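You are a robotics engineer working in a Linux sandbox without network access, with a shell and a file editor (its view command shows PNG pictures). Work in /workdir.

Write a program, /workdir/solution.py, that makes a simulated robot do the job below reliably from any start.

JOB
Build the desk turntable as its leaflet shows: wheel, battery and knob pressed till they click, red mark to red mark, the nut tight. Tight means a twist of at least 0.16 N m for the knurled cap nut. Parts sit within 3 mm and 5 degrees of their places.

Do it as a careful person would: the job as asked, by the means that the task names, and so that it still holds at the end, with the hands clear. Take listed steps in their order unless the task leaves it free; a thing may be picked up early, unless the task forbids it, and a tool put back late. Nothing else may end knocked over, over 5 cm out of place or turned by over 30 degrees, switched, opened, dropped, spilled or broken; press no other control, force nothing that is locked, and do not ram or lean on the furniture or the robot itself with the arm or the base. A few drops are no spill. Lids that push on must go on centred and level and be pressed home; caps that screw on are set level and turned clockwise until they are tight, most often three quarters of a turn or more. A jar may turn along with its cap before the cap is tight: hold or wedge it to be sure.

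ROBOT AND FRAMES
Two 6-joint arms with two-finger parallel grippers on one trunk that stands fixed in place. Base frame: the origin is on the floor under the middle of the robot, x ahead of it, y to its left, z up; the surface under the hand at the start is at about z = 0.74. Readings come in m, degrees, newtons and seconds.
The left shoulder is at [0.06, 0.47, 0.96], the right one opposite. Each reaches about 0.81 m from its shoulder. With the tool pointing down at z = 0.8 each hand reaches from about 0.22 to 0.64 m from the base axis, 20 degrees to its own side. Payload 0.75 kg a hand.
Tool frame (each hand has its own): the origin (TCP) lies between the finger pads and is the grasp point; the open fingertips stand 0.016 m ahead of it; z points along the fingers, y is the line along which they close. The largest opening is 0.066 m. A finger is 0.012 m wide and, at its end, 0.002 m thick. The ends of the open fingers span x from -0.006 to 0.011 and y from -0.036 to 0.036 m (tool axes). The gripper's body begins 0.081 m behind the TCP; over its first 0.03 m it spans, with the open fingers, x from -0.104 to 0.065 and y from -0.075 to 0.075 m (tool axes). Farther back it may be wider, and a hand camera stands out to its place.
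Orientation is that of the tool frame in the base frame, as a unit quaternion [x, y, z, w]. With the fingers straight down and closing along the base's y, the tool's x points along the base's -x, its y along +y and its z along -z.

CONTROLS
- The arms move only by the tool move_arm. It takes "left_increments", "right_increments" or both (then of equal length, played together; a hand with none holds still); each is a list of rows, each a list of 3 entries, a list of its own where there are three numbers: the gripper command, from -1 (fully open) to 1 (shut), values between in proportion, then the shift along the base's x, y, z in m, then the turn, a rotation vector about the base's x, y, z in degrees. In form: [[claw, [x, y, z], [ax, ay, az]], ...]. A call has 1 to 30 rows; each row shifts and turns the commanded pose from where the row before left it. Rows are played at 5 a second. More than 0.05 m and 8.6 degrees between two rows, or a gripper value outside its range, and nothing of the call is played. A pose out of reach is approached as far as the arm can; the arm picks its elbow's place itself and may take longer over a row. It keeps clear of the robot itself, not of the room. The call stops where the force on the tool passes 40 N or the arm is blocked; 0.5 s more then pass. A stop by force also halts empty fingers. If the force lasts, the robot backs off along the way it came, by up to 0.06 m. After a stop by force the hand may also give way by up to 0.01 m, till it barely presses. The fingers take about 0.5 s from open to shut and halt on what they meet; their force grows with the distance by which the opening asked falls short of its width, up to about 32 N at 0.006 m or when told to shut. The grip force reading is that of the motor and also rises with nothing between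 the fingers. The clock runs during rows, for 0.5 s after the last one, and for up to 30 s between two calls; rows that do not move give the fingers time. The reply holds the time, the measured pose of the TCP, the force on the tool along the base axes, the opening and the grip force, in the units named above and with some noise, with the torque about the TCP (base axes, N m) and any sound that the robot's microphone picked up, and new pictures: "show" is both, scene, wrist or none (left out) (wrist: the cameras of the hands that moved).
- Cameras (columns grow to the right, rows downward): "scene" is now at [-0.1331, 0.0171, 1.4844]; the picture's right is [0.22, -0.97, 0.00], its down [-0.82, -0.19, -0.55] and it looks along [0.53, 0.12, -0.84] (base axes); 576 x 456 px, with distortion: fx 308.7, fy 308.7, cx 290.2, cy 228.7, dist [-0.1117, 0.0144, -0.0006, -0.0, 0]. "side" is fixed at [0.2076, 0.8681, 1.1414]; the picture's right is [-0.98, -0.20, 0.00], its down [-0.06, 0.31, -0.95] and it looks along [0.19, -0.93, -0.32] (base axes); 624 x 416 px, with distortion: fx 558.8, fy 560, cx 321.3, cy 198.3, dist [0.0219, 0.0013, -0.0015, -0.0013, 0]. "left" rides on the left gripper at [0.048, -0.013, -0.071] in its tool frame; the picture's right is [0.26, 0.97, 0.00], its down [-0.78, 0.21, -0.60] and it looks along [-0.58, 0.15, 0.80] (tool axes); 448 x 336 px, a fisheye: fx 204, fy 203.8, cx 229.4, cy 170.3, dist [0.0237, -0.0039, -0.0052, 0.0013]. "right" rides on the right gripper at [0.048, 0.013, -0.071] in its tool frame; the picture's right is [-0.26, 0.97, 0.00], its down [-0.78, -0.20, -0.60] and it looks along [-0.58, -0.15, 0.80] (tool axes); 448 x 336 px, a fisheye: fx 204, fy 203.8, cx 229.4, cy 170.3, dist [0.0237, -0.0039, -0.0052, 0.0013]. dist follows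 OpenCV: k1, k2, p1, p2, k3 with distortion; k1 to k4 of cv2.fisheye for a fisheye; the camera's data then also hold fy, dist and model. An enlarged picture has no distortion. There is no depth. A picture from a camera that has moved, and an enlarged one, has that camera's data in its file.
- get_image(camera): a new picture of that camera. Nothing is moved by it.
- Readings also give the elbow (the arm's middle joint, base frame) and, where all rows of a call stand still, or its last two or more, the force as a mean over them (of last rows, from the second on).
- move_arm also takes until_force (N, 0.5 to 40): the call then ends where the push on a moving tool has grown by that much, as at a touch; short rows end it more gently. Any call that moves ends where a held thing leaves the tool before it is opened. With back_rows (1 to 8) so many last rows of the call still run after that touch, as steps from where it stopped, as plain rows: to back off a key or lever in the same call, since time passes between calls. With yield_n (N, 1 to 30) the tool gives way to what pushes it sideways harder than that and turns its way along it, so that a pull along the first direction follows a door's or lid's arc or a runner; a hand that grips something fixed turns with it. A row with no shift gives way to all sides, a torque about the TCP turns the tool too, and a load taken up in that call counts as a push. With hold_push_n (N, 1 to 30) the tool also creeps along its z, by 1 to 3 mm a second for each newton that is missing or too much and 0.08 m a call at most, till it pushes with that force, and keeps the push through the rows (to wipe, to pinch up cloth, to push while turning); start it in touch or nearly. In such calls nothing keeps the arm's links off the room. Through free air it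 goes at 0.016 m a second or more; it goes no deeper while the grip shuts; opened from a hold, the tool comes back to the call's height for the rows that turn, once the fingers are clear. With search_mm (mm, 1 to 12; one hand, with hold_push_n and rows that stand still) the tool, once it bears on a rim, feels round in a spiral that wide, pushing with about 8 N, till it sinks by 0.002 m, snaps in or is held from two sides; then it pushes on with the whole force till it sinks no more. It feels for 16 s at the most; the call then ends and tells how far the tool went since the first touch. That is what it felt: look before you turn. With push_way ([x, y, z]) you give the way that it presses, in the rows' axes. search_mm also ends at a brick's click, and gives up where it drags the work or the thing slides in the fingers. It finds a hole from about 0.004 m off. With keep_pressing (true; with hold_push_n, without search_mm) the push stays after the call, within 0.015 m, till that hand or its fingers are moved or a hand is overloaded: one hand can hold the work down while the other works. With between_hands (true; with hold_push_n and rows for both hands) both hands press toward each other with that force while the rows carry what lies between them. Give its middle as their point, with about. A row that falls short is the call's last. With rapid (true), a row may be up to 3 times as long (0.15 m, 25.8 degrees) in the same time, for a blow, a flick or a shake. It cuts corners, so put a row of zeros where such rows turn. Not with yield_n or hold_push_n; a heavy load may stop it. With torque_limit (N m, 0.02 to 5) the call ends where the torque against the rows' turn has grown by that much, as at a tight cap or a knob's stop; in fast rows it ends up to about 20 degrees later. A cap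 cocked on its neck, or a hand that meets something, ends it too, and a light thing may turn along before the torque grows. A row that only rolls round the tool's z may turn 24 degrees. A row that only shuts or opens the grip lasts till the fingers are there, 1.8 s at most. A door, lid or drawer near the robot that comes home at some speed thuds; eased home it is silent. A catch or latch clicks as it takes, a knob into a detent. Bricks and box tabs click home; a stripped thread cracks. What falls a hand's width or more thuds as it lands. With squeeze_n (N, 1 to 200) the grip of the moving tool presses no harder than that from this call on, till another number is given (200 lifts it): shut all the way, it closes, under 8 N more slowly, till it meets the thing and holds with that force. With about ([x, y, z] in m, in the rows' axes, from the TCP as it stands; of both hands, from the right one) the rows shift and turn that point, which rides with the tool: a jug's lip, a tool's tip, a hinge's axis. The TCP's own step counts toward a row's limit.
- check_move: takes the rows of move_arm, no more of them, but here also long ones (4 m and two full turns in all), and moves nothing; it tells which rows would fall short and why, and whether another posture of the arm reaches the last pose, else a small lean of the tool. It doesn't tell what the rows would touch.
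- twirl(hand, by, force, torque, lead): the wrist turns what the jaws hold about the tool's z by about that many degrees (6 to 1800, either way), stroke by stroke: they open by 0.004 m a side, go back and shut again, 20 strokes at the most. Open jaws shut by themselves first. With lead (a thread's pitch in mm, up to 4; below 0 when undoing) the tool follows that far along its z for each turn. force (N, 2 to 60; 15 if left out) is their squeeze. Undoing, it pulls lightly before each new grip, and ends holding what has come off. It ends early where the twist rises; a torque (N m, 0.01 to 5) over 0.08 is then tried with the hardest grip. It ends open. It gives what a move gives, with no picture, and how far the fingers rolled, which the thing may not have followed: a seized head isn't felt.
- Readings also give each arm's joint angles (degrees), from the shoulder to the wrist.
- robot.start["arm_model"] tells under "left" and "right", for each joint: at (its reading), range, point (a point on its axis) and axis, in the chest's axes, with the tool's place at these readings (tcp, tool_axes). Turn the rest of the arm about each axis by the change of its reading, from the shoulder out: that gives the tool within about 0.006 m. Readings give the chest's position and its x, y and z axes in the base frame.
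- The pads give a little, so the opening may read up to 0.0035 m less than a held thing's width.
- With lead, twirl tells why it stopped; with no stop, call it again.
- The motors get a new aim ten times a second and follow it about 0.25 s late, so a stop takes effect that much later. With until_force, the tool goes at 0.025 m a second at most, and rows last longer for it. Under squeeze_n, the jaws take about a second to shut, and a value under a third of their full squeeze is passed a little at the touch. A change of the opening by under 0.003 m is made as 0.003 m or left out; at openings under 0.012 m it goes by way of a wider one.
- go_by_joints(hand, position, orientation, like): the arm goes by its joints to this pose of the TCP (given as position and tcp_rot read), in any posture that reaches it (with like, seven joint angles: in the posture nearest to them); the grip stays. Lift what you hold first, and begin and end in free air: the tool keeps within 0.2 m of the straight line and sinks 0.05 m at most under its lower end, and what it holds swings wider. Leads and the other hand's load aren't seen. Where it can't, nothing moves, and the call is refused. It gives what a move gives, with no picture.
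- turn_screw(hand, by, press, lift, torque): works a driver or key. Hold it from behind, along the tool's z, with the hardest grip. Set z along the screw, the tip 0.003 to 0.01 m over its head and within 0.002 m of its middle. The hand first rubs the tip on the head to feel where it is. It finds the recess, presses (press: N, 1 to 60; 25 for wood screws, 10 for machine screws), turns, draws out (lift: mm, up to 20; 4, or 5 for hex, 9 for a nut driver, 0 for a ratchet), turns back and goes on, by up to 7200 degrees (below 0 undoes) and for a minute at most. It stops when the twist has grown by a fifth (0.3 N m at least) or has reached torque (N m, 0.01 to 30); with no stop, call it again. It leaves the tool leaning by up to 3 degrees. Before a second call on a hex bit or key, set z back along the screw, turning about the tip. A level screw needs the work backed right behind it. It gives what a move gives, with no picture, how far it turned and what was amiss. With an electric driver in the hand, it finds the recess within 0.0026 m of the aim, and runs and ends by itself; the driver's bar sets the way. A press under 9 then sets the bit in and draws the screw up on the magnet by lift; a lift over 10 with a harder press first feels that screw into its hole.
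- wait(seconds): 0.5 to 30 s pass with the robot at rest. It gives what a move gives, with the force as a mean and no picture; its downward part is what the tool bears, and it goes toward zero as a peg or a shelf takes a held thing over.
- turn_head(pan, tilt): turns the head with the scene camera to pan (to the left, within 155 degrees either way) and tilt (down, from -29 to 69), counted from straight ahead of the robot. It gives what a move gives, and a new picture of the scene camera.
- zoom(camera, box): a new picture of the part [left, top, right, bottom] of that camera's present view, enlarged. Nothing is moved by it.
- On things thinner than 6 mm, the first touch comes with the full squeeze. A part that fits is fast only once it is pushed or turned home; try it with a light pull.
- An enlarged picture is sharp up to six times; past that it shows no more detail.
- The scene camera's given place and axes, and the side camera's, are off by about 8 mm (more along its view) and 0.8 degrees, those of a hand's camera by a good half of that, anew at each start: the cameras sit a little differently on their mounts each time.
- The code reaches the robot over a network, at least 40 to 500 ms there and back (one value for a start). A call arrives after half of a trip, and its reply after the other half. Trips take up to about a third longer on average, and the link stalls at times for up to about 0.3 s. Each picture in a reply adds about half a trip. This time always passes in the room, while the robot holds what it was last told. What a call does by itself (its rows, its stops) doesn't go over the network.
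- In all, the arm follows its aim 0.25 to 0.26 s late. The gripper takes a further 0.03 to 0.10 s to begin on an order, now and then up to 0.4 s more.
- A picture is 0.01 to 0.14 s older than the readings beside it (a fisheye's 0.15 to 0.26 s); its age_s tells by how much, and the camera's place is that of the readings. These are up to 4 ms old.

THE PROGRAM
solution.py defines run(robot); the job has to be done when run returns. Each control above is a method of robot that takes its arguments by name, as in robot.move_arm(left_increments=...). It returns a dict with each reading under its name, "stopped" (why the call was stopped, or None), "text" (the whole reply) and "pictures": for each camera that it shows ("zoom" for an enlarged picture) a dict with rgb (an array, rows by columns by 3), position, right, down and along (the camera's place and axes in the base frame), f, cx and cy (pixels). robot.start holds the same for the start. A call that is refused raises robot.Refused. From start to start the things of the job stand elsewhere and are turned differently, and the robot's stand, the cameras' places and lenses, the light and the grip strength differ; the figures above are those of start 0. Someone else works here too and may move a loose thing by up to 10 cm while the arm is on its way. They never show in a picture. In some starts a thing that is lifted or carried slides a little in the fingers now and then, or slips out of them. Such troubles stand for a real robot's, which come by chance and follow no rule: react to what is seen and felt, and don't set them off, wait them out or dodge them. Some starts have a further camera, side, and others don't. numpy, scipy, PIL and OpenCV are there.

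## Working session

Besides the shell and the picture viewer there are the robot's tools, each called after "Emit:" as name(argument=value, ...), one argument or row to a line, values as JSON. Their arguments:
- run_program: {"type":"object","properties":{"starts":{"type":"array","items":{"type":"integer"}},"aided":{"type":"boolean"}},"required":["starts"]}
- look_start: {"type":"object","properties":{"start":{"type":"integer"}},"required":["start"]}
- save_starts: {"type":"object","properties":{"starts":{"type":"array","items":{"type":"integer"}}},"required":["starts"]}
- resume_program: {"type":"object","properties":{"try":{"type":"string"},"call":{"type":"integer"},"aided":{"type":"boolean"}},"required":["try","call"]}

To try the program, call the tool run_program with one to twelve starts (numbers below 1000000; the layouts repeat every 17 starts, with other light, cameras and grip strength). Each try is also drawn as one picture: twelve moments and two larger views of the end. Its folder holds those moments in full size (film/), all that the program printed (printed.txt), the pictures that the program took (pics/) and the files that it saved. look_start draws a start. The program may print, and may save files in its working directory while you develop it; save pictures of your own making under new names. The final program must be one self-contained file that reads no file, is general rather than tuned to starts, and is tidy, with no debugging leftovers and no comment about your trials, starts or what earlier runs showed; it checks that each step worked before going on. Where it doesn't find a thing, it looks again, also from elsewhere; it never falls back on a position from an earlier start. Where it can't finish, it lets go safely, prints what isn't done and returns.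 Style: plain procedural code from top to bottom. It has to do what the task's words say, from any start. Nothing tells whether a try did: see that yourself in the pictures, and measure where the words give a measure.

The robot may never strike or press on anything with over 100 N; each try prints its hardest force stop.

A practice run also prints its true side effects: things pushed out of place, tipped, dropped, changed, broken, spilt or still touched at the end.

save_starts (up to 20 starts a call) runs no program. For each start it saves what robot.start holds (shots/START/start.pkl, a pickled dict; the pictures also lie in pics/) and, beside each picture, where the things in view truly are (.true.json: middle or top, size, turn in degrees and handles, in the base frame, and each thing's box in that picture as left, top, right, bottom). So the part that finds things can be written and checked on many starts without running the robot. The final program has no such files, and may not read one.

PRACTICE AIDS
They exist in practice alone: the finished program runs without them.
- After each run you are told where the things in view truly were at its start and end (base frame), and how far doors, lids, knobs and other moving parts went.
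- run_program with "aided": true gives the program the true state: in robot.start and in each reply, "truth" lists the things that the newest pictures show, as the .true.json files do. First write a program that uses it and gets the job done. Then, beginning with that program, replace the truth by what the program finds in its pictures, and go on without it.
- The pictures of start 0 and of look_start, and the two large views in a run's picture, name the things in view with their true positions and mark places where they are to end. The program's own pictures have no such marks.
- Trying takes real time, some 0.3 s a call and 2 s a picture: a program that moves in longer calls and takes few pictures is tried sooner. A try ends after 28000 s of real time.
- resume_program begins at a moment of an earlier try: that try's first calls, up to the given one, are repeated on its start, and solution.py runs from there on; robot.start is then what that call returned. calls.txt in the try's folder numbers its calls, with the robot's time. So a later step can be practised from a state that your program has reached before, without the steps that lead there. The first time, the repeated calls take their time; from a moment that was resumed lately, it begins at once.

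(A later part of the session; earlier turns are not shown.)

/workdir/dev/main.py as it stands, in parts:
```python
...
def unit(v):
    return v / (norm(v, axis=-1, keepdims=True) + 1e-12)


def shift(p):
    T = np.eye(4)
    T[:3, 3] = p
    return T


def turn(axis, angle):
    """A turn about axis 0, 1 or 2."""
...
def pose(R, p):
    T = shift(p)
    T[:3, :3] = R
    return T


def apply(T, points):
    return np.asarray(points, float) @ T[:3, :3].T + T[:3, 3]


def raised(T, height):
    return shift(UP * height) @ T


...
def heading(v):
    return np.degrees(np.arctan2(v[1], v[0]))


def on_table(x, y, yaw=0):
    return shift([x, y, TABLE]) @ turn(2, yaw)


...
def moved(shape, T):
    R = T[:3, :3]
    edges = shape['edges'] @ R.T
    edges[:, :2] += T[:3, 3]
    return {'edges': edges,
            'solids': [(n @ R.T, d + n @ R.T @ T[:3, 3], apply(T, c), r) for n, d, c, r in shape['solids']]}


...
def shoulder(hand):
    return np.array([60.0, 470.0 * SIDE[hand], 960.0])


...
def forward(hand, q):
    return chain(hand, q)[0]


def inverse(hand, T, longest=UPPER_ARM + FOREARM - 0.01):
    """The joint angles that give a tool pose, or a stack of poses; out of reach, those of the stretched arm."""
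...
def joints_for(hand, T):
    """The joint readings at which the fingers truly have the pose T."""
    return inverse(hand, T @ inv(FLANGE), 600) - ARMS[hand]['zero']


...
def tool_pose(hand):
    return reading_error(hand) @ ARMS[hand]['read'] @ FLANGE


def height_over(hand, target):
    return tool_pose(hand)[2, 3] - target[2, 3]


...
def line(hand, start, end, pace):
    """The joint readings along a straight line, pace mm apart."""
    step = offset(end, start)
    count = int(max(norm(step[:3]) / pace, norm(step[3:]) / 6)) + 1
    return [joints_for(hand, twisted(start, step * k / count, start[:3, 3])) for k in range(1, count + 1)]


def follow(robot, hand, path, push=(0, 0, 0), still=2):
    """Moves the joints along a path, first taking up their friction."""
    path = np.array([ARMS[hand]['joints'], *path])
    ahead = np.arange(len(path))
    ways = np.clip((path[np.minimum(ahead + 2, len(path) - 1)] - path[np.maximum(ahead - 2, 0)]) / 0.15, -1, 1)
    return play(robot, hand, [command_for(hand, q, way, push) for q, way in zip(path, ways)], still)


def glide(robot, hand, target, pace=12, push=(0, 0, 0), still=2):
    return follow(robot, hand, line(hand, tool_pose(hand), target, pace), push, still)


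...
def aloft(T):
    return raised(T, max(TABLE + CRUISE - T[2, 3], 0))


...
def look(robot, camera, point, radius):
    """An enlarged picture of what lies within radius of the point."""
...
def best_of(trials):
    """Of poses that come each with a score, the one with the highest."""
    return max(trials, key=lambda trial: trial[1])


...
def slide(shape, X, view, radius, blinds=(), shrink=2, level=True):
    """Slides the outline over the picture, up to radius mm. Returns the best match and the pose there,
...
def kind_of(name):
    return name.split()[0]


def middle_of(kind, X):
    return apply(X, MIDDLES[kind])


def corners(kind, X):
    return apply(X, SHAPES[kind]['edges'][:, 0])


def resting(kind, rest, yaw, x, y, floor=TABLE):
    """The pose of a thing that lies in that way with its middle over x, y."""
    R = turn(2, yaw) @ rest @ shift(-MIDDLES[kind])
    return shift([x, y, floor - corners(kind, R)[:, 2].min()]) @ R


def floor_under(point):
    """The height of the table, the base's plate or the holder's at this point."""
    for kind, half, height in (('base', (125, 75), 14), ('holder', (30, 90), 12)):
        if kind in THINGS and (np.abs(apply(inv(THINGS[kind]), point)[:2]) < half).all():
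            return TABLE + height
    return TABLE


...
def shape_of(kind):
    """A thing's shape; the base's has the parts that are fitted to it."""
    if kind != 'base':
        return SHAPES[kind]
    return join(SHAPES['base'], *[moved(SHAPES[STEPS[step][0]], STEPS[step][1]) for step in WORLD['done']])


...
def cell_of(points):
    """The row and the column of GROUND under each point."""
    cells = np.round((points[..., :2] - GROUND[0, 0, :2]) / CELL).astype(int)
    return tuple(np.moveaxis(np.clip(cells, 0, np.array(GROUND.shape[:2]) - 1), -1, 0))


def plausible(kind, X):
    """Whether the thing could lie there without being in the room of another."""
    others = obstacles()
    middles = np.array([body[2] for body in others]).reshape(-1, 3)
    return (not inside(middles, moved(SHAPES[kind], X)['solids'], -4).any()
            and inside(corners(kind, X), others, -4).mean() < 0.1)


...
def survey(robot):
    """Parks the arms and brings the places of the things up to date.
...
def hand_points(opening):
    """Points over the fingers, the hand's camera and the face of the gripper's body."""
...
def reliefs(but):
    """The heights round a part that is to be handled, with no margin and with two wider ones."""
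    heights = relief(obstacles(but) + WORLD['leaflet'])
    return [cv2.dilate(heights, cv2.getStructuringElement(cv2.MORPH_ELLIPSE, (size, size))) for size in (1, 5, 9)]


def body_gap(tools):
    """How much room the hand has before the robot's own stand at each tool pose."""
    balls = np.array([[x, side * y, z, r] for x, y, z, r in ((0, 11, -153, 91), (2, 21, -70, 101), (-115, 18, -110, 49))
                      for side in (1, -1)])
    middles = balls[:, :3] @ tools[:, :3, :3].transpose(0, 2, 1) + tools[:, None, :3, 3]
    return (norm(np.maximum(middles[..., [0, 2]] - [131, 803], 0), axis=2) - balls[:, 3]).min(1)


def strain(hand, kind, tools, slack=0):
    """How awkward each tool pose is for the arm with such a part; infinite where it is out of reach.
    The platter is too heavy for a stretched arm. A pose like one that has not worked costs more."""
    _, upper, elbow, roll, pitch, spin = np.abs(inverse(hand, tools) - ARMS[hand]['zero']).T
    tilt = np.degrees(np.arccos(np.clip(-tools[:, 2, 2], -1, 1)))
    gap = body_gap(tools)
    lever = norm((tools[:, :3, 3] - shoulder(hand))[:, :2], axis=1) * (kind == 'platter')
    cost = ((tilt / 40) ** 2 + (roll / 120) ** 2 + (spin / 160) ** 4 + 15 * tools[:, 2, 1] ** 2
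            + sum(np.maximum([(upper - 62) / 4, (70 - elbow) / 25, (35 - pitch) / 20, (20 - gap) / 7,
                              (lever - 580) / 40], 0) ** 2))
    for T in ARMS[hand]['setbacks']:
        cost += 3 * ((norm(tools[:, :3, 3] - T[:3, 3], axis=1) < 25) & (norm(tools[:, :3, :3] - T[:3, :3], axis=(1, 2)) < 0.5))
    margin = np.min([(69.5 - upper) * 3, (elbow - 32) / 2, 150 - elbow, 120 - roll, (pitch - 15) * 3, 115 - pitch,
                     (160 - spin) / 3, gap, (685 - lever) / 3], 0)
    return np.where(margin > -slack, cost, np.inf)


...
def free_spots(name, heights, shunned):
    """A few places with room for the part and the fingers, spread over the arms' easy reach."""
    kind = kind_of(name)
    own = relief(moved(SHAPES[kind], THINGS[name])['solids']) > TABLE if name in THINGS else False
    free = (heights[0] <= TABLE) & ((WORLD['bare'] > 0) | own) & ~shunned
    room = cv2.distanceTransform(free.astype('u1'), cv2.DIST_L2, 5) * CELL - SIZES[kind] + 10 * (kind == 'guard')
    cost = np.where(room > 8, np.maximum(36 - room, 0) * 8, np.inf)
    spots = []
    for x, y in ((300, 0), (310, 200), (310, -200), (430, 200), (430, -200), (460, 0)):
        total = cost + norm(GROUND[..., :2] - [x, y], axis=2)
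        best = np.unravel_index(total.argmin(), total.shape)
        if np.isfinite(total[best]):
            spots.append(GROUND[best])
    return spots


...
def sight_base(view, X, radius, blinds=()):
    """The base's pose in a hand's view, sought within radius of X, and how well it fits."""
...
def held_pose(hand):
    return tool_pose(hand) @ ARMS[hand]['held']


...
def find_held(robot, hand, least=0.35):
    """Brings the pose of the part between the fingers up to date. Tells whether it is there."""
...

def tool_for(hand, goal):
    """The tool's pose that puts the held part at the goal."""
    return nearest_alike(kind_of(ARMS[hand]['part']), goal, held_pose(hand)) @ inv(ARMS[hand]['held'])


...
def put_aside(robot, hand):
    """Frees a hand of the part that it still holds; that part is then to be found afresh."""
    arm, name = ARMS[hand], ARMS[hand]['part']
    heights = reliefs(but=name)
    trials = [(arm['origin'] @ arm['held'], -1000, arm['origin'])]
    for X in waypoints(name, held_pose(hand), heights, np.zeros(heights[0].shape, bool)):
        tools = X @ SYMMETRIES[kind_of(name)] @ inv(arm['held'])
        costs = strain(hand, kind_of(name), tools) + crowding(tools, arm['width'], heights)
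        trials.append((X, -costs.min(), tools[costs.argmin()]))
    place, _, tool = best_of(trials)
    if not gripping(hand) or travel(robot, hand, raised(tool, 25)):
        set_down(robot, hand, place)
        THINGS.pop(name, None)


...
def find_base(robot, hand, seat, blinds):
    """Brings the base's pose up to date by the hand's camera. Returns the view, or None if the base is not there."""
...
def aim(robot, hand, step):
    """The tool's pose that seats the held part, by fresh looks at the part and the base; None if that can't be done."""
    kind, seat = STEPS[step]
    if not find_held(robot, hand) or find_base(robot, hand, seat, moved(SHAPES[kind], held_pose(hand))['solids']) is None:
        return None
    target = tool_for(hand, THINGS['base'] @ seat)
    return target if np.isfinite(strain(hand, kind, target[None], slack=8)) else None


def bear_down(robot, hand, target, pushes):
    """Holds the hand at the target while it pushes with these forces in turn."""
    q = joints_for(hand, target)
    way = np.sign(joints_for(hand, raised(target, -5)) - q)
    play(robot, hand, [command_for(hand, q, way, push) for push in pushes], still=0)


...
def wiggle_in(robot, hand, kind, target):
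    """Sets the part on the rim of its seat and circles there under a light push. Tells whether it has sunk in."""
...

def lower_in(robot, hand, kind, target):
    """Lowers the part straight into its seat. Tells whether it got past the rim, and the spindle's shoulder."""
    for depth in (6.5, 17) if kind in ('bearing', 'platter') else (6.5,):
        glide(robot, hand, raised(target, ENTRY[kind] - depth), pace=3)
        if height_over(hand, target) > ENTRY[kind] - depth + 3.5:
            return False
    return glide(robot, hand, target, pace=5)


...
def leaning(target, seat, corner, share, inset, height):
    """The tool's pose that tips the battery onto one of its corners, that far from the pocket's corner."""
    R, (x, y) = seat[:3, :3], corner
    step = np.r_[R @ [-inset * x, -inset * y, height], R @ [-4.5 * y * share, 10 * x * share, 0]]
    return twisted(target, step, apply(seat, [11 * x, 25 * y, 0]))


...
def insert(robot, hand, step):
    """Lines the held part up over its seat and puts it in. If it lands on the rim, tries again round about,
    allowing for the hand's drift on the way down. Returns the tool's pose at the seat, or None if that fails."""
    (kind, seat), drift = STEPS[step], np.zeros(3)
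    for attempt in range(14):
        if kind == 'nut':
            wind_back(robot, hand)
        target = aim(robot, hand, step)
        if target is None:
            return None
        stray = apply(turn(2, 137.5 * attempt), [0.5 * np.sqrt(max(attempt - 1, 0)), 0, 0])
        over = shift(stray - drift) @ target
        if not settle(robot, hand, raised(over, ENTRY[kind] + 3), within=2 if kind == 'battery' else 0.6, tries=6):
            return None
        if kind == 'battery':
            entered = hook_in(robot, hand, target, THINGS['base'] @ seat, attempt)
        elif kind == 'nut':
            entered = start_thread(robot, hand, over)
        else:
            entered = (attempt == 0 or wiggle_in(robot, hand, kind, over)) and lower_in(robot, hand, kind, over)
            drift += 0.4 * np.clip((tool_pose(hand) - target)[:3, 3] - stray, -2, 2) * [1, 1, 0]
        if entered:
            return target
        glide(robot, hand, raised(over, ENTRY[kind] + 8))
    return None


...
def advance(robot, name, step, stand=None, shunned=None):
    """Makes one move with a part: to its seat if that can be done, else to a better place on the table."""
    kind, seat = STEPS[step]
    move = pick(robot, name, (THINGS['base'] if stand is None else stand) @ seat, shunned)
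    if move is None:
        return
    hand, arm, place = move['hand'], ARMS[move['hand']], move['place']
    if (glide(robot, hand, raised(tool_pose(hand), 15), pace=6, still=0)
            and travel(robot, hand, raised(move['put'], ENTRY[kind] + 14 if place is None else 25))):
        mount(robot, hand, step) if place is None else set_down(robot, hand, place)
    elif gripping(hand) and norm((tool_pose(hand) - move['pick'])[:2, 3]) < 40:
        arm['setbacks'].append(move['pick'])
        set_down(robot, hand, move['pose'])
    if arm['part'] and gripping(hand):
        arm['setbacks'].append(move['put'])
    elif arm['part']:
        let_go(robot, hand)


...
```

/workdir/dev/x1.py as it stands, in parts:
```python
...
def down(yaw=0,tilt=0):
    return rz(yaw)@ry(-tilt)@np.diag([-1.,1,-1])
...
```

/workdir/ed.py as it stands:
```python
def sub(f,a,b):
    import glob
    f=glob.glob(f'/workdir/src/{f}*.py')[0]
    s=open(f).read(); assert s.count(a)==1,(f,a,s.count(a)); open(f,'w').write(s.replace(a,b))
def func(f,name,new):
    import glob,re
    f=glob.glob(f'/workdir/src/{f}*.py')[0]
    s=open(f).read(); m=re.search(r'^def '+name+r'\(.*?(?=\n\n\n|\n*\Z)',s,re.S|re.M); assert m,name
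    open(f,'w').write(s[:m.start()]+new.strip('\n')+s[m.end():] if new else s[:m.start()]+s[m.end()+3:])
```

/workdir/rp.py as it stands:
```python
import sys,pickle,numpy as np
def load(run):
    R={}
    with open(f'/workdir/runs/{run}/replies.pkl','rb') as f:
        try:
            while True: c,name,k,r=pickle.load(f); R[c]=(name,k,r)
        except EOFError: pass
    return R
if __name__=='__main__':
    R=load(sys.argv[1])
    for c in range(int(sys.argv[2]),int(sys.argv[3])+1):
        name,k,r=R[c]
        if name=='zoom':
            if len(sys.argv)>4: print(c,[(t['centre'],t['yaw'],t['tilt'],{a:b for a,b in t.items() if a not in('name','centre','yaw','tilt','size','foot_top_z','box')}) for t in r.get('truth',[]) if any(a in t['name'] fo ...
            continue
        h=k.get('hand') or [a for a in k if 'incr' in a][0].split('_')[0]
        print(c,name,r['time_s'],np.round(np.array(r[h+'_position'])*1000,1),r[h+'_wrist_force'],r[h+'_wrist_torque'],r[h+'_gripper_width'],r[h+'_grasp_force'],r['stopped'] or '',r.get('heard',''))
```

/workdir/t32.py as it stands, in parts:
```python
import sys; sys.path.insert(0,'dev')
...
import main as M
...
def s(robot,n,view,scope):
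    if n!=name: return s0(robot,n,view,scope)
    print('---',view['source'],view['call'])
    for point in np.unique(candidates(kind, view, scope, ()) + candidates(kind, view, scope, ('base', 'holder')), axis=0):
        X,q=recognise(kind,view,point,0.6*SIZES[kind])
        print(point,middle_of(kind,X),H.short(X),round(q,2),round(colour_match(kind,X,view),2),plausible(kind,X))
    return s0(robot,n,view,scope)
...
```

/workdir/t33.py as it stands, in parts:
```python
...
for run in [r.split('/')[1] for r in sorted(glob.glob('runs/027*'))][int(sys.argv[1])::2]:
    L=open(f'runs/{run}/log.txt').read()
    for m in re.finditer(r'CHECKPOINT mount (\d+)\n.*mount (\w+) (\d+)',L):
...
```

```bash
cd /workdir && W=150 ./lg 027_start76 300 375 "glide|settle|insert|find_held|find_base|wiggle|plan|advance" | awk '/= glide/||1' | grep -v "^$" | awk '{k=$2; if(k=="glide"){g=$0; if(prev=="settle"||prev=="wiggle_in"||run>0){print; run++}} else {print; run=0} if(k=="find_held")run=0; if(k!="glide")prev=k}' | head -70; python3 rp.py 027_start76 313 375 bearing | grep "\[(" | cut -c1-60 | tr '\n' ';'
```

```text
300 find_base <40.3,0.0,7.5 t0.0 y0> -> . [[0.72]] <414.5,-113.4,740.6 t0.3 y-49>
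300 advance 
304 plan bearing -> {hand=left width=26 pick=<298.1,165.2,767.0 t22.3 y63> put=<384.2,-78.0,782.2 t22.3 y116> place=None cost=1.24} 
304 advance bearing 4
304 plan bearing None -> {hand=left width=26 pick=<298.1,165.2,767.0 t22.3 y63> put=<384.2,-78.0,782.2 t22.3 y116> place=None cost=1.24} 
308 settle err[ 1. -0.7 -1.1 -0. -0.4 0.2] F[-1.1 -1.1 2.7]
309 glide err[-0.2 0.9 -1.4 0.4 0. 0.1] F[-1.6 2.2 3.2]
309 settle err[-0.2 0.9 -1.4 0.4 0. 0.1] F[-1.6 2.2 3.2]
311 glide err[-0.8 1.9 -3.2 0.6 0.4 0. ] F[ 0.7 -1.9 -5.6]
312 insert 4
313 find_held [[0.89]] [ 8.1 0.1 24.9] z[-21.8 -0.2 -53. ] w24.8
314 find_base <-45.0,0.0,14.3 t0.0 y0> -> . [[0.67]] <414.5,-114.1,738.6 t0.4 y-49>
320 settle err[ 0.2 -0.4 -0.4 -0.1 -0. -0. ] F[-1.7 1.2 -2.2]
321 glide err[ 0.3 -1.3 4.3 -0.5 -0.3 0.1] F[ 1.8 -2.4 7.3]
322 glide err[-0.4 0.8 -1. 0.2 -0. -0. ] F[-1.8 1.5 -4.9]
323 find_held [[0.91]] [ 8.4 0.1 24.8] z[-23.2 -0.5 -52.4] w24.8
324 find_base <-45.0,0.0,14.3 t0.0 y0> -> . [[0.66]] <414.5,-114.1,739.1 t0.3 y-49>
327 settle err[ 0.3 0.4 -0.4 0. -0.1 0.1] F[ 4.8 -8.2 -2. ]
327 wiggle_in bearing <383.9,-77.6,779.6 t23.8 y116>
328 glide err[ 0.9 -0.2 1.8 -0.3 -0.2 0. ] F[ 1.2 -1.4 1.3]
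329 wiggle_in 
330 glide err[-0.5 -0.1 0.2 0.2 -0. 0.1] F[ 1.9 -4.1 -2.9]
331 glide err[-0. -1.2 5.8 -0.1 0.1 0.2] F[-2.8 4.2 9.5]
332 glide err[-0.8 0.3 -2.3 0.5 0.2 -0.1] F[-1.1 0.3 -5.5]
333 find_held [[0.9]] [ 9.2 0.2 24.4] z[-24.9 -0.5 -51.6] w24.8
334 find_base <-45.0,0.0,14.3 t0.0 y0> -> . [[0.69]] <413.6,-113.2,739.3 t0.2 y-49>
337 settle err[-0.1 -0.3 0.3 -0. 0.1 -0.1] F[ 1.6 -3.9 -2.5]
337 wiggle_in bearing <382.9,-77.0,779.7 t25.7 y116>
338 glide err[ 1.4 -0.6 2.1 -0.2 -0.5 -0.1] F[ 0.5 -0.3 1.7]
339 wiggle_in 
340 glide err[ 0.1 0.2 0. 0.2 -0. -0.1] F[-2.6 4.3 -1.5]
341 glide err[ 0.4 -0.4 6.2 0.1 -0.1 -0.1] F[-2.7 2.9 9.7]
342 glide err[-0.1 0.2 -0.2 0.1 -0.1 0.1] F[-0.2 1.2 -4.8]
343 find_held [[0.91]] [ 9.3 0.2 24.3] z[-25.6 -0.6 -51.3] w24.8
344 find_base <-45.0,0.0,14.3 t0.0 y0> -> . [[0.69]] <413.1,-112.3,739.1 t0.1 y-49>
345 settle err[ 0.2 -0.3 -0.1 0.1 -0.2 0.1] F[ 6.8 -12.1 -3. ]
345 wiggle_in bearing <382.5,-75.1,779.4 t26.5 y116>
346 glide err[ 0.4 -0.1 2.3 0.1 -0.2 0.2] F[0. 1.2 1.8]
347 wiggle_in 
348 glide err[0.4 1. 0.9 0.3 0.1 0. ] F[-7.2 14.3 1.4]
349 glide err[ 0.8 0.3 5.7 -0.1 0.2 0.1] F[-0.9 2.8 9. ]
350 glide err[ 0.1 0.2 -0. -0.2 0.2 -0.1] F[-1.2 0.4 -6. ]
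351 find_held [[0.9]] [10. 0.2 23.8] z[-27.9 -0.6 -50.1] w24.8
352 find_base <-45.0,0.0,14.3 t0.0 y0> -> . [[0.69]] <412.9,-109.7,739.3 t0.1 y-49>
358 settle err[ 0.8 -0.4 0.9 -0. -0.3 0. ] F[ 5.1 -6.5 -0.1]
358 wiggle_in bearing <381.1,-72.9,779.3 t29.1 y116>
359 glide err[-0.8 0.9 -1.3 0. 0.1 0.1] F[-2.4 4.3 -0.5]
360 wiggle_in 
361 glide err[ 0. 1.9 -0.9 0.3 0.3 -0.1] F[-5.3 10.1 -1.1]
362 glide err[0.3 1.7 6.4 0.2 0.1 0.1] F[-4.8 10.6 9.6]
363 glide err[ 0.4 1. -2.3 0.3 0.1 0. ] F[-0.5 1.1 -5.3]
364 find_held [[0.92]] [10. 0.1 23.8] z[-28.2 -0.5 -49.9] w24.8
365 find_base <-45.0,0.0,14.3 t0.0 y0> -> . [[0.69]] <411.3,-107.5,739.3 t0.0 y-49>
370 settle err[-0.3 -0.2 0.6 0. 0. 0. ] F[-0.2 0.9 -0.7]
370 wiggle_in bearing <381.2,-71.8,779.3 t29.5 y116>
371 glide err[ 0.4 -0.7 0.6 -0.2 -0. 0.1] F[ 1.1 -1.4 2.3]
372 wiggle_in 
373 glide err[-0.5 0.3 -1.6 -0.1 -0.2 -0.1] F[-4.6 8. -1.5]
374 glide err[ 0.8 -2.2 6.6 -0.7 -0.4 0.1] F[-4.5 6.5 6.7]
375 glide err[ 0.3 0.5 -2.4 -0. 0.1 0.1] F[ 0.2 1.7 -4.8]
313 [([0.382, -0.078, 0.847], 78.0, 1, {})];314 [([0.382, -0.078, 0.847], 78.0, 1, {})];323 [([0.383, -0.08, 0.842], 77.0, 2, {})];324 [([0.383, -0.08, 0.843], 77.0, 2, {})];333 [([0.382, -0.079, 0.842], 74.0, 3, {})];334 [([0.382, -0.079, 0.842], 74.0, 3, {})];343 [([0.382, -0.079, 0.844], 74.0, 1, {})];344 [([0.382, -0.079, 0.844], 74.0, 1, {})];351 [([0.382, -0.077, 0.844], 73.0, 3, {})];352 [([0.382, -0.078, 0.844], 73.0, 3, {})];364 [([0.381, -0.075, 0.842], 72.0, 1, {})];365 [([0.381, -0.075, 0.842], 72.0, 1, {})];
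```

```bash
cd /workdir && grep -H "<< move_arm" runs/02[347]*/log.txt | grep -v "out of reach" | sed -E 's/runs\///; s/\/log.txt//; s/ +/ /g' | cut -c1-200 | head -40; grep -H "heard" runs/02[347]*/log.txt | grep -v snap | sed -E 's/runs\///; s/\/log.txt//; s/ +/ /g' | cut -c1-120 | head -20
```

```text
023_start36:[ 419 776.6] << move_arm stopped in row 7 (right hand): the torque grew by the amount asked; the commanded pose is now the measured one stopped in row 7 (right hand): the torque grew by th
023_start39:[ 252 463.0] << move_arm stopped in row 5 (left hand): the held thing left the tool; the commanded pose is now the measured one stopped in row 5 (left hand): the held thing left the tool; 
023_start39:[ 340 625.3] << move_arm stopped in row 10 (right hand): the force on the tool passed its limit at 47 N (the readings are from after the stop); the commanded pose is now the measured one s
023_start39:[ 422 803.3] << move_arm stopped in row 22 (right hand): the torque grew by the amount asked; the commanded pose is now the measured one stopped in row 22 (right hand): the torque grew by 
023_start40:[ 393 734.7] << move_arm stopped in row 21 (left hand): the torque grew by the amount asked; the commanded pose is now the measured one stopped in row 21 (left hand): the torque grew by th
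023_start41:[ 432 751.0] << move_arm stopped in row 22 (left hand): the torque grew by the amount asked; the commanded pose is now the measured one stopped in row 22 (left hand): the torque grew by th
023_start42:[ 422 782.6] << move_arm stopped in row 22 (right hand): the torque grew by the amount asked; the commanded pose is now the measured one stopped in row 22 (right hand): the torque grew by 
023_start44:[ 464 845.6] << move_arm stopped in row 22 (right hand): the torque grew by the amount asked; the commanded pose is now the measured one stopped in row 22 (right hand): the torque grew by 
023_start45:[ 383 694.8] << move_arm stopped in row 22 (left hand): the torque grew by the amount asked; the commanded pose is now the measured one stopped in row 22 (left hand): the torque grew by th
023_start48:[ 349 672.3] << move_arm stopped in row 21 (right hand): the torque grew by the amount asked; the commanded pose is now the measured one stopped in row 21 (right hand): the torque grew by 
023_start49:[ 441 978.0] << move_arm stopped in row 22 (right hand): the torque grew by the amount asked; the commanded pose is now the measured one stopped in row 22 (right hand): the torque grew by 
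023_start50:[ 470 806.9] << move_arm stopped in row 20 (right hand): the torque grew by the amount asked; the commanded pose is now the measured one stopped in row 20 (right hand): the torque grew by 
023_start50:[ 503 858.9] << move_arm stopped in row 6 (right hand): the force on the tool passed its limit at 44 N (the readings are from after the stop); the commanded pose is now the measured one st
023_start50:[ 506 864.3] << move_arm stopped in row 6 (right hand): the force on the tool passed its limit at 42 N (the readings are from after the stop); the commanded pose is now the measured one st
023_start50:[ 508 868.5] << move_arm stopped in row 11 (right hand): the force on the tool passed its limit at 42 N (the readings are from after the stop); the commanded pose is now the measured one s
023_start50:[ 512 871.9] << move_arm stopped in row 4 (right hand): the force on the tool passed its limit at 50 N (the readings are from after the stop); the commanded pose is now the measured one st
023_start50:[ 513 873.2] << move_arm stopped in row 4 (right hand): the force on the tool passed its limit at 50 N (the readings are from after the stop); the commanded pose is now the measured one st
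023_start50:[ 518 882.4] << move_arm stopped in row 11 (right hand): the force on the tool passed its limit at 40 N (the readings are from after the stop); the commanded pose is now the measured one s
023_start50:[ 522 885.7] << move_arm stopped in row 5 (right hand): the force on the tool passed its limit at 47 N (the readings are from after the stop); the commanded pose is now the measured one st
023_start50:[ 523 887.5] << move_arm stopped in row 5 (right hand): the force on the tool passed its limit at 43 N (the readings are from after the stop); the commanded pose is now the measured one st
023_start50:[ 528 897.0] << move_arm stopped in row 13 (right hand): the force on the tool passed its limit at 40 N (the readings are from after the stop); the commanded pose is now the measured one s
023_start50:[ 538 911.9] << move_arm stopped in row 13 (right hand): the force on the tool passed its limit at 40 N (the readings are from after the stop); the commanded pose is now the measured one s
023_start50:[ 578 971.9] << move_arm stopped in row 14 (right hand): the force on the tool passed its limit at 40 N (the readings are from after the stop); the commanded pose is now the measured one s
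024_start51:[ 482 814.0] << move_arm stopped in row 22 (left hand): the torque grew by the amount asked; the commanded pose is now the measured one stopped in row 22 (left hand): the torque grew by th
024_start52:[ 410 876.2] << move_arm stopped in row 22 (left hand): the torque grew by the amount asked; the commanded pose is now the measured one stopped in row 22 (left hand): the torque grew by th
024_start54:[ 515 997.4] << move_arm stopped in row 22 (left hand): the torque grew by the amount asked; the commanded pose is now the measured one stopped in row 22 (left hand): the torque grew by th
024_start57:[ 399 699.5] << move_arm stopped in row 22 (left hand): the torque grew by the amount asked; the commanded pose is now the measured one stopped in row 22 (left hand): the torque grew by th
024_start60:[ 472 862.4] << move_arm stopped in row 23 (left hand): the torque grew by the amount asked; the commanded pose is now the measured one stopped in row 23 (left hand): the torque grew by th
024_start61:[ 425 807.1] << move_arm stopped in row 22 (right hand): the torque grew by the amount asked; the commanded pose is now the measured one stopped in row 22 (right hand): the torque grew by 
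024_start61:[ 525 963.7] << move_arm stopped in row 3 (right hand): the force on the tool passed its limit at 40 N (the readings are from after the stop); the commanded pose is now the measured one st
024_start63:[ 386 636.5] << move_arm stopped in row 22 (right hand): the torque grew by the amount asked; the commanded pose is now the measured one stopped in row 22 (right hand): the torque grew by 
024_start64:[ 477 826.1] << move_arm stopped in row 21 (left hand): the torque grew by the amount asked; the commanded pose is now the measured one stopped in row 21 (left hand): the torque grew by th
024_start67:[ 517 968.6] << move_arm stopped in row 21 (right hand): the torque grew by the amount asked; the commanded pose is now the measured one stopped in row 21 (right hand): the torque grew by 
027_start68:[ 149 209.0] << move_arm stopped in row 5 (left hand): the held thing left the tool; the commanded pose is now the measured one stopped in row 5 (left hand): the held thing left the tool; 
027_start68:[ 489 825.6] << move_arm stopped in row 23 (left hand): the torque grew by the amount asked; the commanded pose is now the measured one stopped in row 23 (left hand): the torque grew by th
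027_start70:[ 496 919.1] << move_arm stopped in row 21 (left hand): the torque grew by the amount asked; the commanded pose is now the measured one stopped in row 21 (left hand): the torque grew by th
027_start72:[ 275 454.2] << move_arm stopped in row 7 (right hand): the held thing left the tool; the commanded pose is now the measured one stopped in row 7 (right hand): the held thing left the tool
027_start73:[ 374 752.8] << move_arm stopped in row 21 (right hand): the torque grew by the amount asked; the commanded pose is now the measured one stopped in row 21 (right hand): the torque grew by 
027_start74:[ 330 521.5] << move_arm stopped in row 8 (right hand): the held thing left the tool; the commanded pose is now the measured one stopped in row 8 (right hand): the held thing left the tool
027_start74:[ 454 759.2] << move_arm stopped in row 22 (left hand): the torque grew by the amount asked; the commanded pose is now the measured one stopped in row 22 (left hand): the torque grew by th
027_start72:[ 275 454.2] heard thud
```

```bash
cd /workdir && for f in runs/0[12]*/log.txt; do grep -H "left the tool" $f | sed -E 's/runs\///; s/\/log.txt//; s/ +/ /g' | cut -c1-75; done; for x in "023_start39 246 256" "027_start68 143 152" "027_start72 270 277" "027_start74 324 333" "027_start78 250 264"; do echo "== $x"; W=190 ./lg $x "plan [a-z]+( [0-9])? None|travel|glide|left the|set_jaws" | cut -c1-150| tail -6; done
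```

```text
013_start9:[ 456 815.8] << move_arm stopped in row 1 (right hand): the held
014_start9:[ 460 811.3] << move_arm stopped in row 3 (right hand): the held
015_start12:[ 475 855.4] << move_arm stopped in row 3 (right hand): the hel
017_start3:[ 204 373.2] << move_arm stopped in row 22 (left hand): the held
023_start39:[ 252 463.0] << move_arm stopped in row 5 (left hand): the held
027_start68:[ 149 209.0] << move_arm stopped in row 5 (left hand): the held
027_start72:[ 275 454.2] << move_arm stopped in row 7 (right hand): the hel
027_start74:[ 330 521.5] << move_arm stopped in row 8 (right hand): the hel
027_start78:[ 247 433.0] << move_arm stopped in row 5 (right hand): the hel
027_start78:[ 261 462.1] << move_arm stopped in row 22 (right hand): the he
== 023_start39 246 256
250 set_jaws 0 5 w24.6
251 glide err[-1.2 0.7 -0.8 0.2 0.3 -0. ] F[ 1.5 -1. -5.7]
252 travel -> False err[-60.3 302.6 2.3 -0.2 0.6 -44.5] F[-1. -0.3 0.4]
253 set_jaws 39.00 4 w39.1
254 glide err[-0.3 -0.3 -0.9 -0. 0. 0. ] F[ 0.7 0.3 -4.7]
255 glide err[ 0.2 0.1 0.1 0.1 0.1 -0. ] F[ 0.2 1. -0.3]
== 027_start68 143 152
147 set_jaws 0 5 w24.6
148 glide err[-0.9 1.1 -4.1 0.6 0.4 -0. ] F[ 0.6 1.3 -6.8]
149 travel -> False err[ 89. -81.6 68.5 1.3 0.2 36. ] F[ 1.2 -1.7 0. ]
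150 set_jaws 39.00 4 w38.9
151 glide err[-0.8 1.3 -3.9 0.4 0.3 -0.2] F[-0.5 1.3 -4.1]
152 glide err[-0.5 0.5 -2.3 0. 0.1 -0. ] F[ 1.9 -0.8 -2.4]
== 027_start72 270 277
272 glide err[-0.3 -0.9 -0.6 -0.1 -0.1 -0.1] F[-0.3 -1.1 3.1]
273 set_jaws 0 5 w27.0
274 glide err[-0.1 -1.2 -3.9 -0.2 -0. -0.3] F[ 1.9 3.3 -5.3]
275 travel -> False err[-106.5 -9.8 99. -0.8 -1.2 -0.3] F[-1.3 -5. -1.4]
276 set_jaws 41.00 4 w41.2
277 glide err[ 0.2 -0.1 -4.5 -0.3 0.1 -0. ] F[ 1.2 -0.2 -5.1]
== 027_start74 324 333
328 set_jaws 0 5 w35.3
329 glide err[-2.3 0.1 -6. -0.2 0.8 -0.1] F[ 2.4 -0.2 -6.1]
330 travel -> False err[ 191.4 -294.2 39.8 -0.6 0.6 -18.2] F[ 2.1 1. -0.3]
331 set_jaws 49.00 4 w49.2
332 glide err[-0.7 0.7 -2. 0. 0.3 0.1] F[ 0.4 0.5 -3.6]
333 glide err[ 0.3 0.7 0.3 0.2 -0.1 0. ] F[2. 0. 0.1]
== 027_start78 250 264
259 set_jaws 0 5 w26.9
260 glide err[-1.2 -1.2 -5.1 -0.5 0.3 -0.2] F[ 2.6 5.9 -5.4]
261 travel -> False err[-0.3 -0.5 -0.6 -0.2 -0.1 -0. ] F[0.3 1.6 0. ]
262 set_jaws 41.00 4 w41.4
263 glide err[-1.8 -0. -3.2 -0.2 0.6 0.3] F[-0.5 -0.9 -4.5]
264 glide err[-1. 0.2 -3.4 -0.4 0.5 0.3] F[-0.7 0.2 -4.8]
```

```bash
cd /workdir && grep -l "meet the robot" runs/02[3-7]*/log.txt; python3 - <<'E'
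import sys; sys.path.insert(0,'dev')
from rp import load
from main import *
np.set_printoptions(precision=0,suppress=True,linewidth=200)
import glob,re
for run in sorted(glob.glob('runs/02[3-7]*')):
    if 'meet the robot' not in open(run+'/log.txt').read(): continue
    R=load(run.split('/')[1])
    for c,(n,k,r) in R.items():
        if n=='move_arm' and 'meet the robot' in r['text']:
            h=[a for a in k if 'incr' in a][0].split('_')[0]
            T=pose(Rotation.from_quat(r[h+'_tcp_rot']).as_matrix(),1000*np.array(r[h+'_position']))
            print(run[5:],c,h,len(k[h+'_increments']),T[:3,3],'wrist',apply(T,[0,0,-200]),'x',T[:3,0]*10,'gap',body_gap(T[None]),inverse(h,T),re.findall(r'row[^\n]*meet the robot',r['text'])[0][:110])
E
```

```text
runs/027_start76/log.txt
027_start76 265 left 23 [ 351. -122.  786.] wrist [214. -78. 926.] x [ 7. -2.  7.] gap [13.] [ 74.  63.  51. -51.  50. -93.] row 16 (row 16: the arm would meet the robot
027_start76 268 left 5 [ 350. -124.  779.] wrist [213. -79. 917.] x [ 7. -2.  7.] gap [13.] [ 74.  64.  50. -52.  50. -92.] row 3 (row 3: the arm would meet the robot
027_start76 269 left 6 [ 350. -124.  779.] wrist [213. -78. 917.] x [ 7. -2.  7.] gap [13.] [ 74.  64.  50. -52.  49. -92.] row 1 (row 1: the arm would meet the robot
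027_start76 271 left 7 [ 339. -127.  774.] wrist [204. -81. 914.] x [ 7. -2.  7.] gap [2.] [ 75.  64.  50. -51.  49. -92.] row 1 (row 1: the arm would meet the robot
```

```bash
cd /workdir && grep -h "<< move_arm None" runs/027_start76/log.txt | cut -c1-420 | head -5; grep -c "<< move_arm None" runs/02[347]*/log.txt | grep -v ":0" | tr '\n' ' '; grep -h "<< move_arm None" runs/02[347]*/log.txt | sed -E 's/.*\(row [0-9]+: //; s/[0-9.]+/N/g' | cut -c1-90 | sort | uniq -c | sort -rn | head; python3 - <<'E'
from rp import load
R=load('027_start76'); r=R[268][2]; print([k for k in r if not k.startswith(('left','right'))]); print(r['text'][:700])
E
```

```text
[ 265  523.4]         << move_arm None left hand out of reach, approached as far as the arm can: row 16 (row 16: the arm would meet the robot's body; short by 0.005 m and 0.0 degrees)
[ 268  528.4]     << move_arm None left hand out of reach, approached as far as the arm can: row 3 (row 3: the arm would meet the robot's body; short by 0.009 m and 1.0 degrees)
[ 269  529.4]     << move_arm None left hand out of reach, approached as far as the arm can: row 1 (row 1: the arm would meet the robot's body; short by 0.022 m and 1.0 degrees)
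[ 271  532.2]     << move_arm None left hand out of reach, approached as far as the arm can: row 1 (row 1: the arm would meet the robot's body; short by 0.013 m and 1.0 degrees)
runs/027_start76/log.txt:4       4 the arm would meet the robot's body; short by N m and N degrees)
['stopped', 'text', 'time_s', 'chest position', 'chest axes', 'head pan, tilt', 'truth', 'pictures']
time_s: 528.4
left_position: [0.3503, -0.1238, 0.7789]
left_tcp_rot: [0.91, -0.129, 0.387, 0.069]
left_wrist_force: [3.2, 3.8, 6.6]
left_wrist_torque: [0.06, -0.05, 0.15]
left_gripper_width: 0.0248
left_grasp_force: 32.6
left_joint angles: [74.4, 63.8, 0.0, 50.2, -52.3, 49.6, -92.1]
left_elbow: [0.1386, 0.1851, 1.039]
left hand out of reach, approached as far as the arm can: row 3 (row 3: the arm would meet the robot's body; short by 0.009 m and 1.0 degrees)
right_position: [0.3108, -0.4917, 1.0329]
right_tcp_rot: [0.045, 0.999, -0.001, -0.007]
right_wrist_force: [0.2, -1.0, 0.6]
right_wrist_torque: [0.02, -0.02, 0.05]
right_gripper_width: 0.0234
right_grasp_force: 0.1
right_joint angles: [-
```

```bash
cd /workdir && cp dev/main.py dev/main027.py && grep "CHECKPOINT next" runs/027_start78/log.txt | sed -n 4,14p | awk '{print $NF}' | tr '\n' ' '; ls runs/027_start78/ov | grep survey | sed -n 6,16p | tr '\n' ' '; python3 t32.py 027_start78 263 motor 2>&1 | head -12; python3 - <<'E'
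import cv2,glob
fs=sorted(glob.glob('/workdir/runs/027_start78/ov/02[5-6]*survey.jpg'))
print(fs)
ims=[cv2.imread(f) for f in fs[:2]]
import numpy as np
cv2.imwrite('/workdir/v/a.png',np.vstack(ims))
E
```

```text
96 111 127 143 167 191 220 236 249 263 309 0130_survey.jpg 0146_survey.jpg 0170_survey.jpg 0194_survey.jpg 0223_survey.jpg 0239_survey.jpg 0252_survey.jpg 0266_survey.jpg 0272_survey.jpg 0312_survey.jpg 0319_survey.jpg --- scene 266
[ 332. -102.  760.] [342.8 -91.7 754. ] <348.6,-110.9,753.9 t89.9 y117> 0.77 0.25 False
[334. 266. 760.] [351.8 283.5 760. ] <351.9,283.4,740.0 t0.4 y0> 0.3 0.76 True
[ 368. -124.  760.] [ 355.  -123.   754.1] <349.3,-103.9,754.0 t89.7 y-79> 0.56 0.55 False
[398. 266. 760.] [407.5 283.7 760. ] <407.6,283.5,740.0 t0.5 y2> 0.28 0.77 True
[ 418. -168.  760.] [ 404.8 -175.7  754.1] <411.1,-194.7,754.0 t89.8 y89> 0.48 0.85 False
[476. 178. 760.] [495.9 181.5 754.1] <476.2,184.8,753.9 t89.4 y-8> 0.52 0.79 True
[534. 178. 760.] [518.3 181.7 760.1] <518.3,181.6,740.1 t0.3 y-1> 0.61 0.81 False
[584. 268. 760.] [608.6 284.7 760. ] <608.6,284.6,740.0 t0.2 y0> 0.31 0.86 True
[594. 178. 760.] [580.  162.6 766. ] <580.7,142.6,766.1 t89.9 y-66> 0.52 0.89 True
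[610. 268. 760.] [620.6 284.9 760. ] <620.6,284.8,740.0 t0.3 y2> 0.28 0.79 True
[680. 268. 760.] [696.1 286.2 760. ] <696.1,286.2,740.0 t0.1 y1> 0.29 0.82 True
['/workdir/runs/027_start78/ov/0252_survey.jpg', '/workdir/runs/027_start78/ov/0266_survey.jpg']
```

View /workdir/v/a.png

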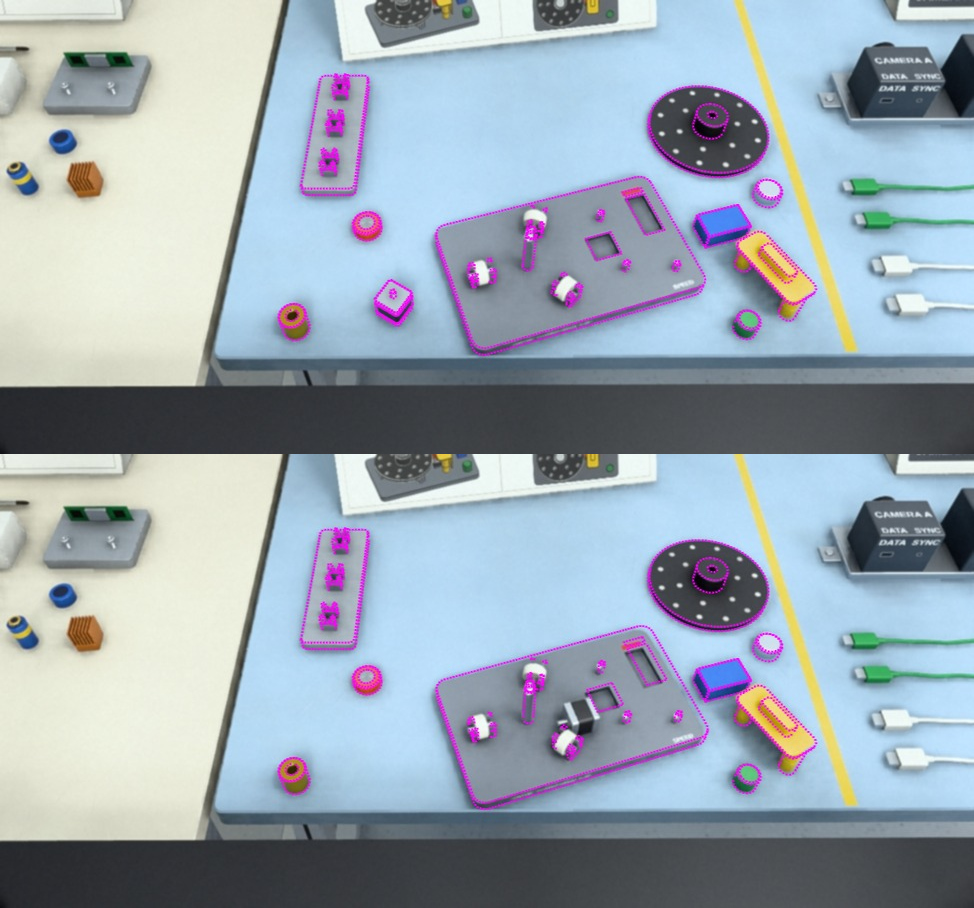

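```bash
cd /workdir && cat ed.py && cat > e1.py <<'E'
from ed import *
# ---- low carry
func(3,'travel','''def arc(hand, target):
    """Poses along the joints' easiest way from over the hand to over the target, high over everything."""
    start, end = joints_for(hand, aloft(tool_pose(hand))), joints_for(hand, aloft(target))
    count = int(np.max(np.abs(end - start) / [4, 5, 6, 7, 7, 7])) + 2
    return [aloft(forward(hand, q + ARMS[hand]['zero']) @ FLANGE) for q in np.linspace(start, end, count)]


def travel(robot, hand, target, over=None):
    """Goes straight up, along the arc or the poses given, and straight down to the target."""
    over = over or arc(hand, target)
    path = line(hand, tool_pose(hand), over[0], 30) + [joints_for(hand, T) for T in over[1:]]
    return follow(robot, hand, path + line(hand, over[-1], target, 25), still=3)
''')
sub(8,'''def tool_for(hand, goal):''','''def carry(robot, hand, target):
    """Travels with a part, no higher than it must, so that it does not fall far if it slips out."""
    arm, over = ARMS[hand], arc(hand, target)
    rim = corners(kind_of(arm['part']), np.eye(4))
    points = np.r_[hand_points(arm['opening']), apply(arm['held'], np.r_[rim, rim / 2])]
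    heights = np.maximum(widened(reliefs(but=None)[0], 25), TABLE + 20) + 25
    spare = np.array([max(np.min(p[:, 2] - heights[cell_of(p)]), 0) for p in (apply(T, points) for T in over)])
    apart = np.abs(np.arange(len(over))[:, None] - np.arange(len(over)))
    drops = (spare + 15 * np.maximum(apart - 1, 0)).min(1)
    return travel(robot, hand, target, [raised(T, -drop) for T, drop in zip(over, drops)])


def tool_for(hand, goal):''')
sub(8,"or travel(robot, hand, raised(tool, 25))","or carry(robot, hand, raised(tool, 25))")
sub(8,"and travel(robot, hand, raised(move['put']","and carry(robot, hand, raised(move['put']")
sub(6,"[cv2.dilate(heights, cv2.getStructuringElement(cv2.MORPH_ELLIPSE, (size, size))) for size in (1, 5, 9)]","[widened(heights, margin) for margin in (0, 4, 8)]")
sub(5,'''def plausible(kind, X):''','''def widened(cells, margin):
    """A map of the table in which everything is wider by a margin."""
    size = 2 * int(margin / CELL) + 1
    return cv2.dilate(cells, cv2.getStructuringElement(cv2.MORPH_ELLIPSE, (size, size)))


def plausible(kind, X):''')
sub(6,"np.maximum(36 - room, 0) * 8, np.inf)","np.maximum(36 - room, 0) * 8 + np.maximum(330 - GROUND[..., 0], 0), np.inf)")
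sub(6,"((300, 0), (310, 200), (310, -200), (430, 200), (430, -200), (460, 0))","((330, 0), (330, 200), (330, -200), (430, 200), (430, -200), (460, 0))")
sub(6,"(20 - gap) / 7","(32 - gap) / 8")
# ---- spindle shoulder
func(8,'wiggle_in','''def wiggle_in(robot, hand, rim):
    """Sets the part on a rim and circles there under a light push. Tells whether it has sunk in."""
    glide(robot, hand, rim, pace=2)
    circling = [apply(turn(2, 60 * k), [f / 2, 0, -f]) for k, f in enumerate(np.linspace(2, 4.5, 20))]
    bear_down(robot, hand, rim, circling + [-4.5 * UP] * 3)
    return height_over(hand, rim) < 0
''')
func(8,'lower_in','''def lower_in(robot, hand, kind, target, wiggling):
    """Lowers the part into its seat. Tells whether it got past the rim, and the spindle's shoulder."""
    for rim in (ENTRY[kind], ENTRY[kind] - 10.5)[:2 if kind in ('bearing', 'platter') else 1]:
        if wiggling and not wiggle_in(robot, hand, raised(target, rim - 1)):
            return False
        glide(robot, hand, raised(target, rim - 6.5), pace=3)
        if height_over(hand, target) > rim - 3:
            return False
    return glide(robot, hand, target, pace=5)
''')
sub(8,'''tries again round about,
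    allowing for the hand's drift on the way down. Returns the tool's pose at the seat, or None if that fails."""
    (kind, seat), drift = STEPS[step], np.zeros(3)''','''tries again round about.
    Returns the tool's pose at the seat, or None if that fails."""
    kind, seat = STEPS[step]''')
sub(8,'''        stray = apply(turn(2, 137.5 * attempt), [0.5 * np.sqrt(max(attempt - 1, 0)), 0, 0])
        over = shift(stray - drift) @ target
''','''        over = shift(apply(turn(2, 137.5 * attempt), [0.7 * np.sqrt(max(attempt - 1, 0)), 0, 0])) @ target
''')
sub(8,'''            entered = (attempt == 0 or wiggle_in(robot, hand, kind, over)) and lower_in(robot, hand, kind, over)
            drift += 0.4 * np.clip((tool_pose(hand) - target)[:3, 3] - stray, -2, 2) * [1, 1, 0]
''','''            entered = lower_in(robot, hand, kind, over, wiggling=attempt > 0)
''')
func(8,'find_base','''def find_base(robot, hand, seat, blinds, far_end=False):
    """Brings the base's pose up to date by the hand's camera, which looks toward a seat, and at the far end too if told.
    Returns the view of the seat, or None if the base is not there."""
    X, spots = THINGS['base'], [seat[:3, 3] * [0.7, 0.7, 0]] + [[70, 0, 0]] * far_end
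    views = [look(robot, hand, apply(X, spot + 20 * UP), 110) for spot in spots]
    level = on_table(*X[:2, 3], heading(X[:, 0]))
    X, quality = fit(shape_of('base'), X, views, (4, 4, 3, 0.3, 0.3, 2), blinds, (8, 4, 3, 3), level)
    if quality < 0.6:
        X, quality = best_of([(X, quality), sight_base(views[-1], THINGS['base'], 30, blinds)])
    if quality < 0.45:
        return None
    THINGS['base'] = X
    return views[0]
''')
sub(8,'''    if not find_held(robot, hand) or find_base(robot, hand, seat, moved(SHAPES[kind], held_pose(hand))['solids']) is None:
        return None
''','''    if not find_held(robot, hand):
        return None
    if find_base(robot, hand, seat, moved(SHAPES[kind], held_pose(hand))['solids'], kind == 'platter') is None:
        return None
''')
# ---- finding what has fallen
func(5,'recognise','''def attitudes(kind, askew):
    """Groups of turns in which a thing may lie: one for each way of resting or, askew, one for all ways of leaning."""
    if askew:
        return [[turn(2, yaw) @ turn(1, tilt) @ turn(2, spin) for yaw in range(0, 360, 20) for tilt in range(10, 180, 20)
                 for spin in np.arange(0, {'motor': 90, 'battery': 180, 'guard': 360}.get(kind, 1), 22.5)]]
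    return [[turn(2, yaw) @ rest for yaw in np.arange(0, period or 1, 5 if SIZES[kind] > 60 else 15)]
            for rest, period in RESTS[kind]]


def recognise(kind, view, point, radius, blinds=(), askew=False):
    """The pose of the thing that best fits the view within radius of the point, and how well it fits."""
    shape, eye = shape_of(kind), view['camera'][:3, 3]
    shrink = int(np.clip(SIZES[kind] * view['f'] / norm(point - eye) / 12, 1, 5))
    floors = {TABLE} if SIZES[kind] > 90 else {TABLE, floor_under(point + unit(eye - point) * 10), floor_under(point)}
    freedom, trials = (6, 6, 6, 10, 10, 10) if askew else (6, 6, 1, 1, 1, 10), []
    for rank, group in enumerate(attitudes(kind, askew)):
        found = []
        for rest, floor in ((rest, floor) for rest in group for floor in floors):
            height = middle_of(kind, resting(kind, rest, 0, 0, floor))[2]
            x, y, _ = point + (eye - point) * (height - point[2]) / (eye - point)[2]
            match, X = slide(shape, resting(kind, rest, x, y, floor), view, radius, blinds, shrink)
            found.append((match - (len(floors) > 1 and floor != floor_under(middle_of(kind, X))), X))
        for match, X in sorted(found, key=lambda trial: -trial[0])[:16 if askew else 4]:
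            X, quality = fit(shape, X, [view], freedom, blinds, (3 * shrink + 2, 2 * shrink + 1, 3), spacing=min(shrink + 1, 4))
            trials.append((X, quality - 0.03 * rank - 0.1 * (match < 0)))
    return best_of(trials)
''')
E
grep -n "resting(\|UPSIDE_DOWN" src/*.py | cut -c1-170
```

```text
def sub(f,a,b):
    import glob
    f=glob.glob(f'/workdir/src/{f}*.py')[0]
    s=open(f).read(); assert s.count(a)==1,(f,a,s.count(a)); open(f,'w').write(s.replace(a,b))
def func(f,name,new):
    import glob,re
    f=glob.glob(f'/workdir/src/{f}*.py')[0]
    s=open(f).read(); m=re.search(r'^def '+name+r'\(.*?(?=\n\n\n|\n*\Z)',s,re.S|re.M); assert m,name
    open(f,'w').write(s[:m.start()]+new.strip('\n')+s[m.end():] if new else s[:m.start()]+s[m.end()+3:])
src/2_things.py:79:UPRIGHT, ON_SIDE, UPSIDE_DOWN = np.eye(4), turn(1, 90), turn(1, 180)
src/2_things.py:86:    'wheel': [(UPRIGHT, 0), (UPSIDE_DOWN, 0), (ON_SIDE, 360)],
src/2_things.py:87:    'knob': [(UPRIGHT, 0), (UPSIDE_DOWN, 0), (ON_SIDE, 360)],
src/2_things.py:91:    'nut': [(UPRIGHT, 0), (UPSIDE_DOWN, 0), (ON_SIDE, 360)],
src/5_finding.py:111:def resting(kind, rest, yaw, x, y, floor=TABLE):
src/5_finding.py:143:        if rest is UPSIDE_DOWN and view['source'] == 'scene':
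src/5_finding.py:149:                height = middle_of(kind, resting(kind, rest, yaw, 0, 0, floor))[2]
src/5_finding.py:151:                found.append(slide(shape, resting(kind, rest, yaw, x, y, floor), view, radius, blinds, shrink))
src/6_planning.py:151:    return [resting(kind, rest, yaw, x, y) for x, y, _ in free_spots(name, heights, shunned) for rest, period in rests
src/8_handling.py:303:    return nearest_alike('nut', shift(tips) @ UPSIDE_DOWN, tool_pose(hand)) @ shift([-1.5, 0, -17])
```

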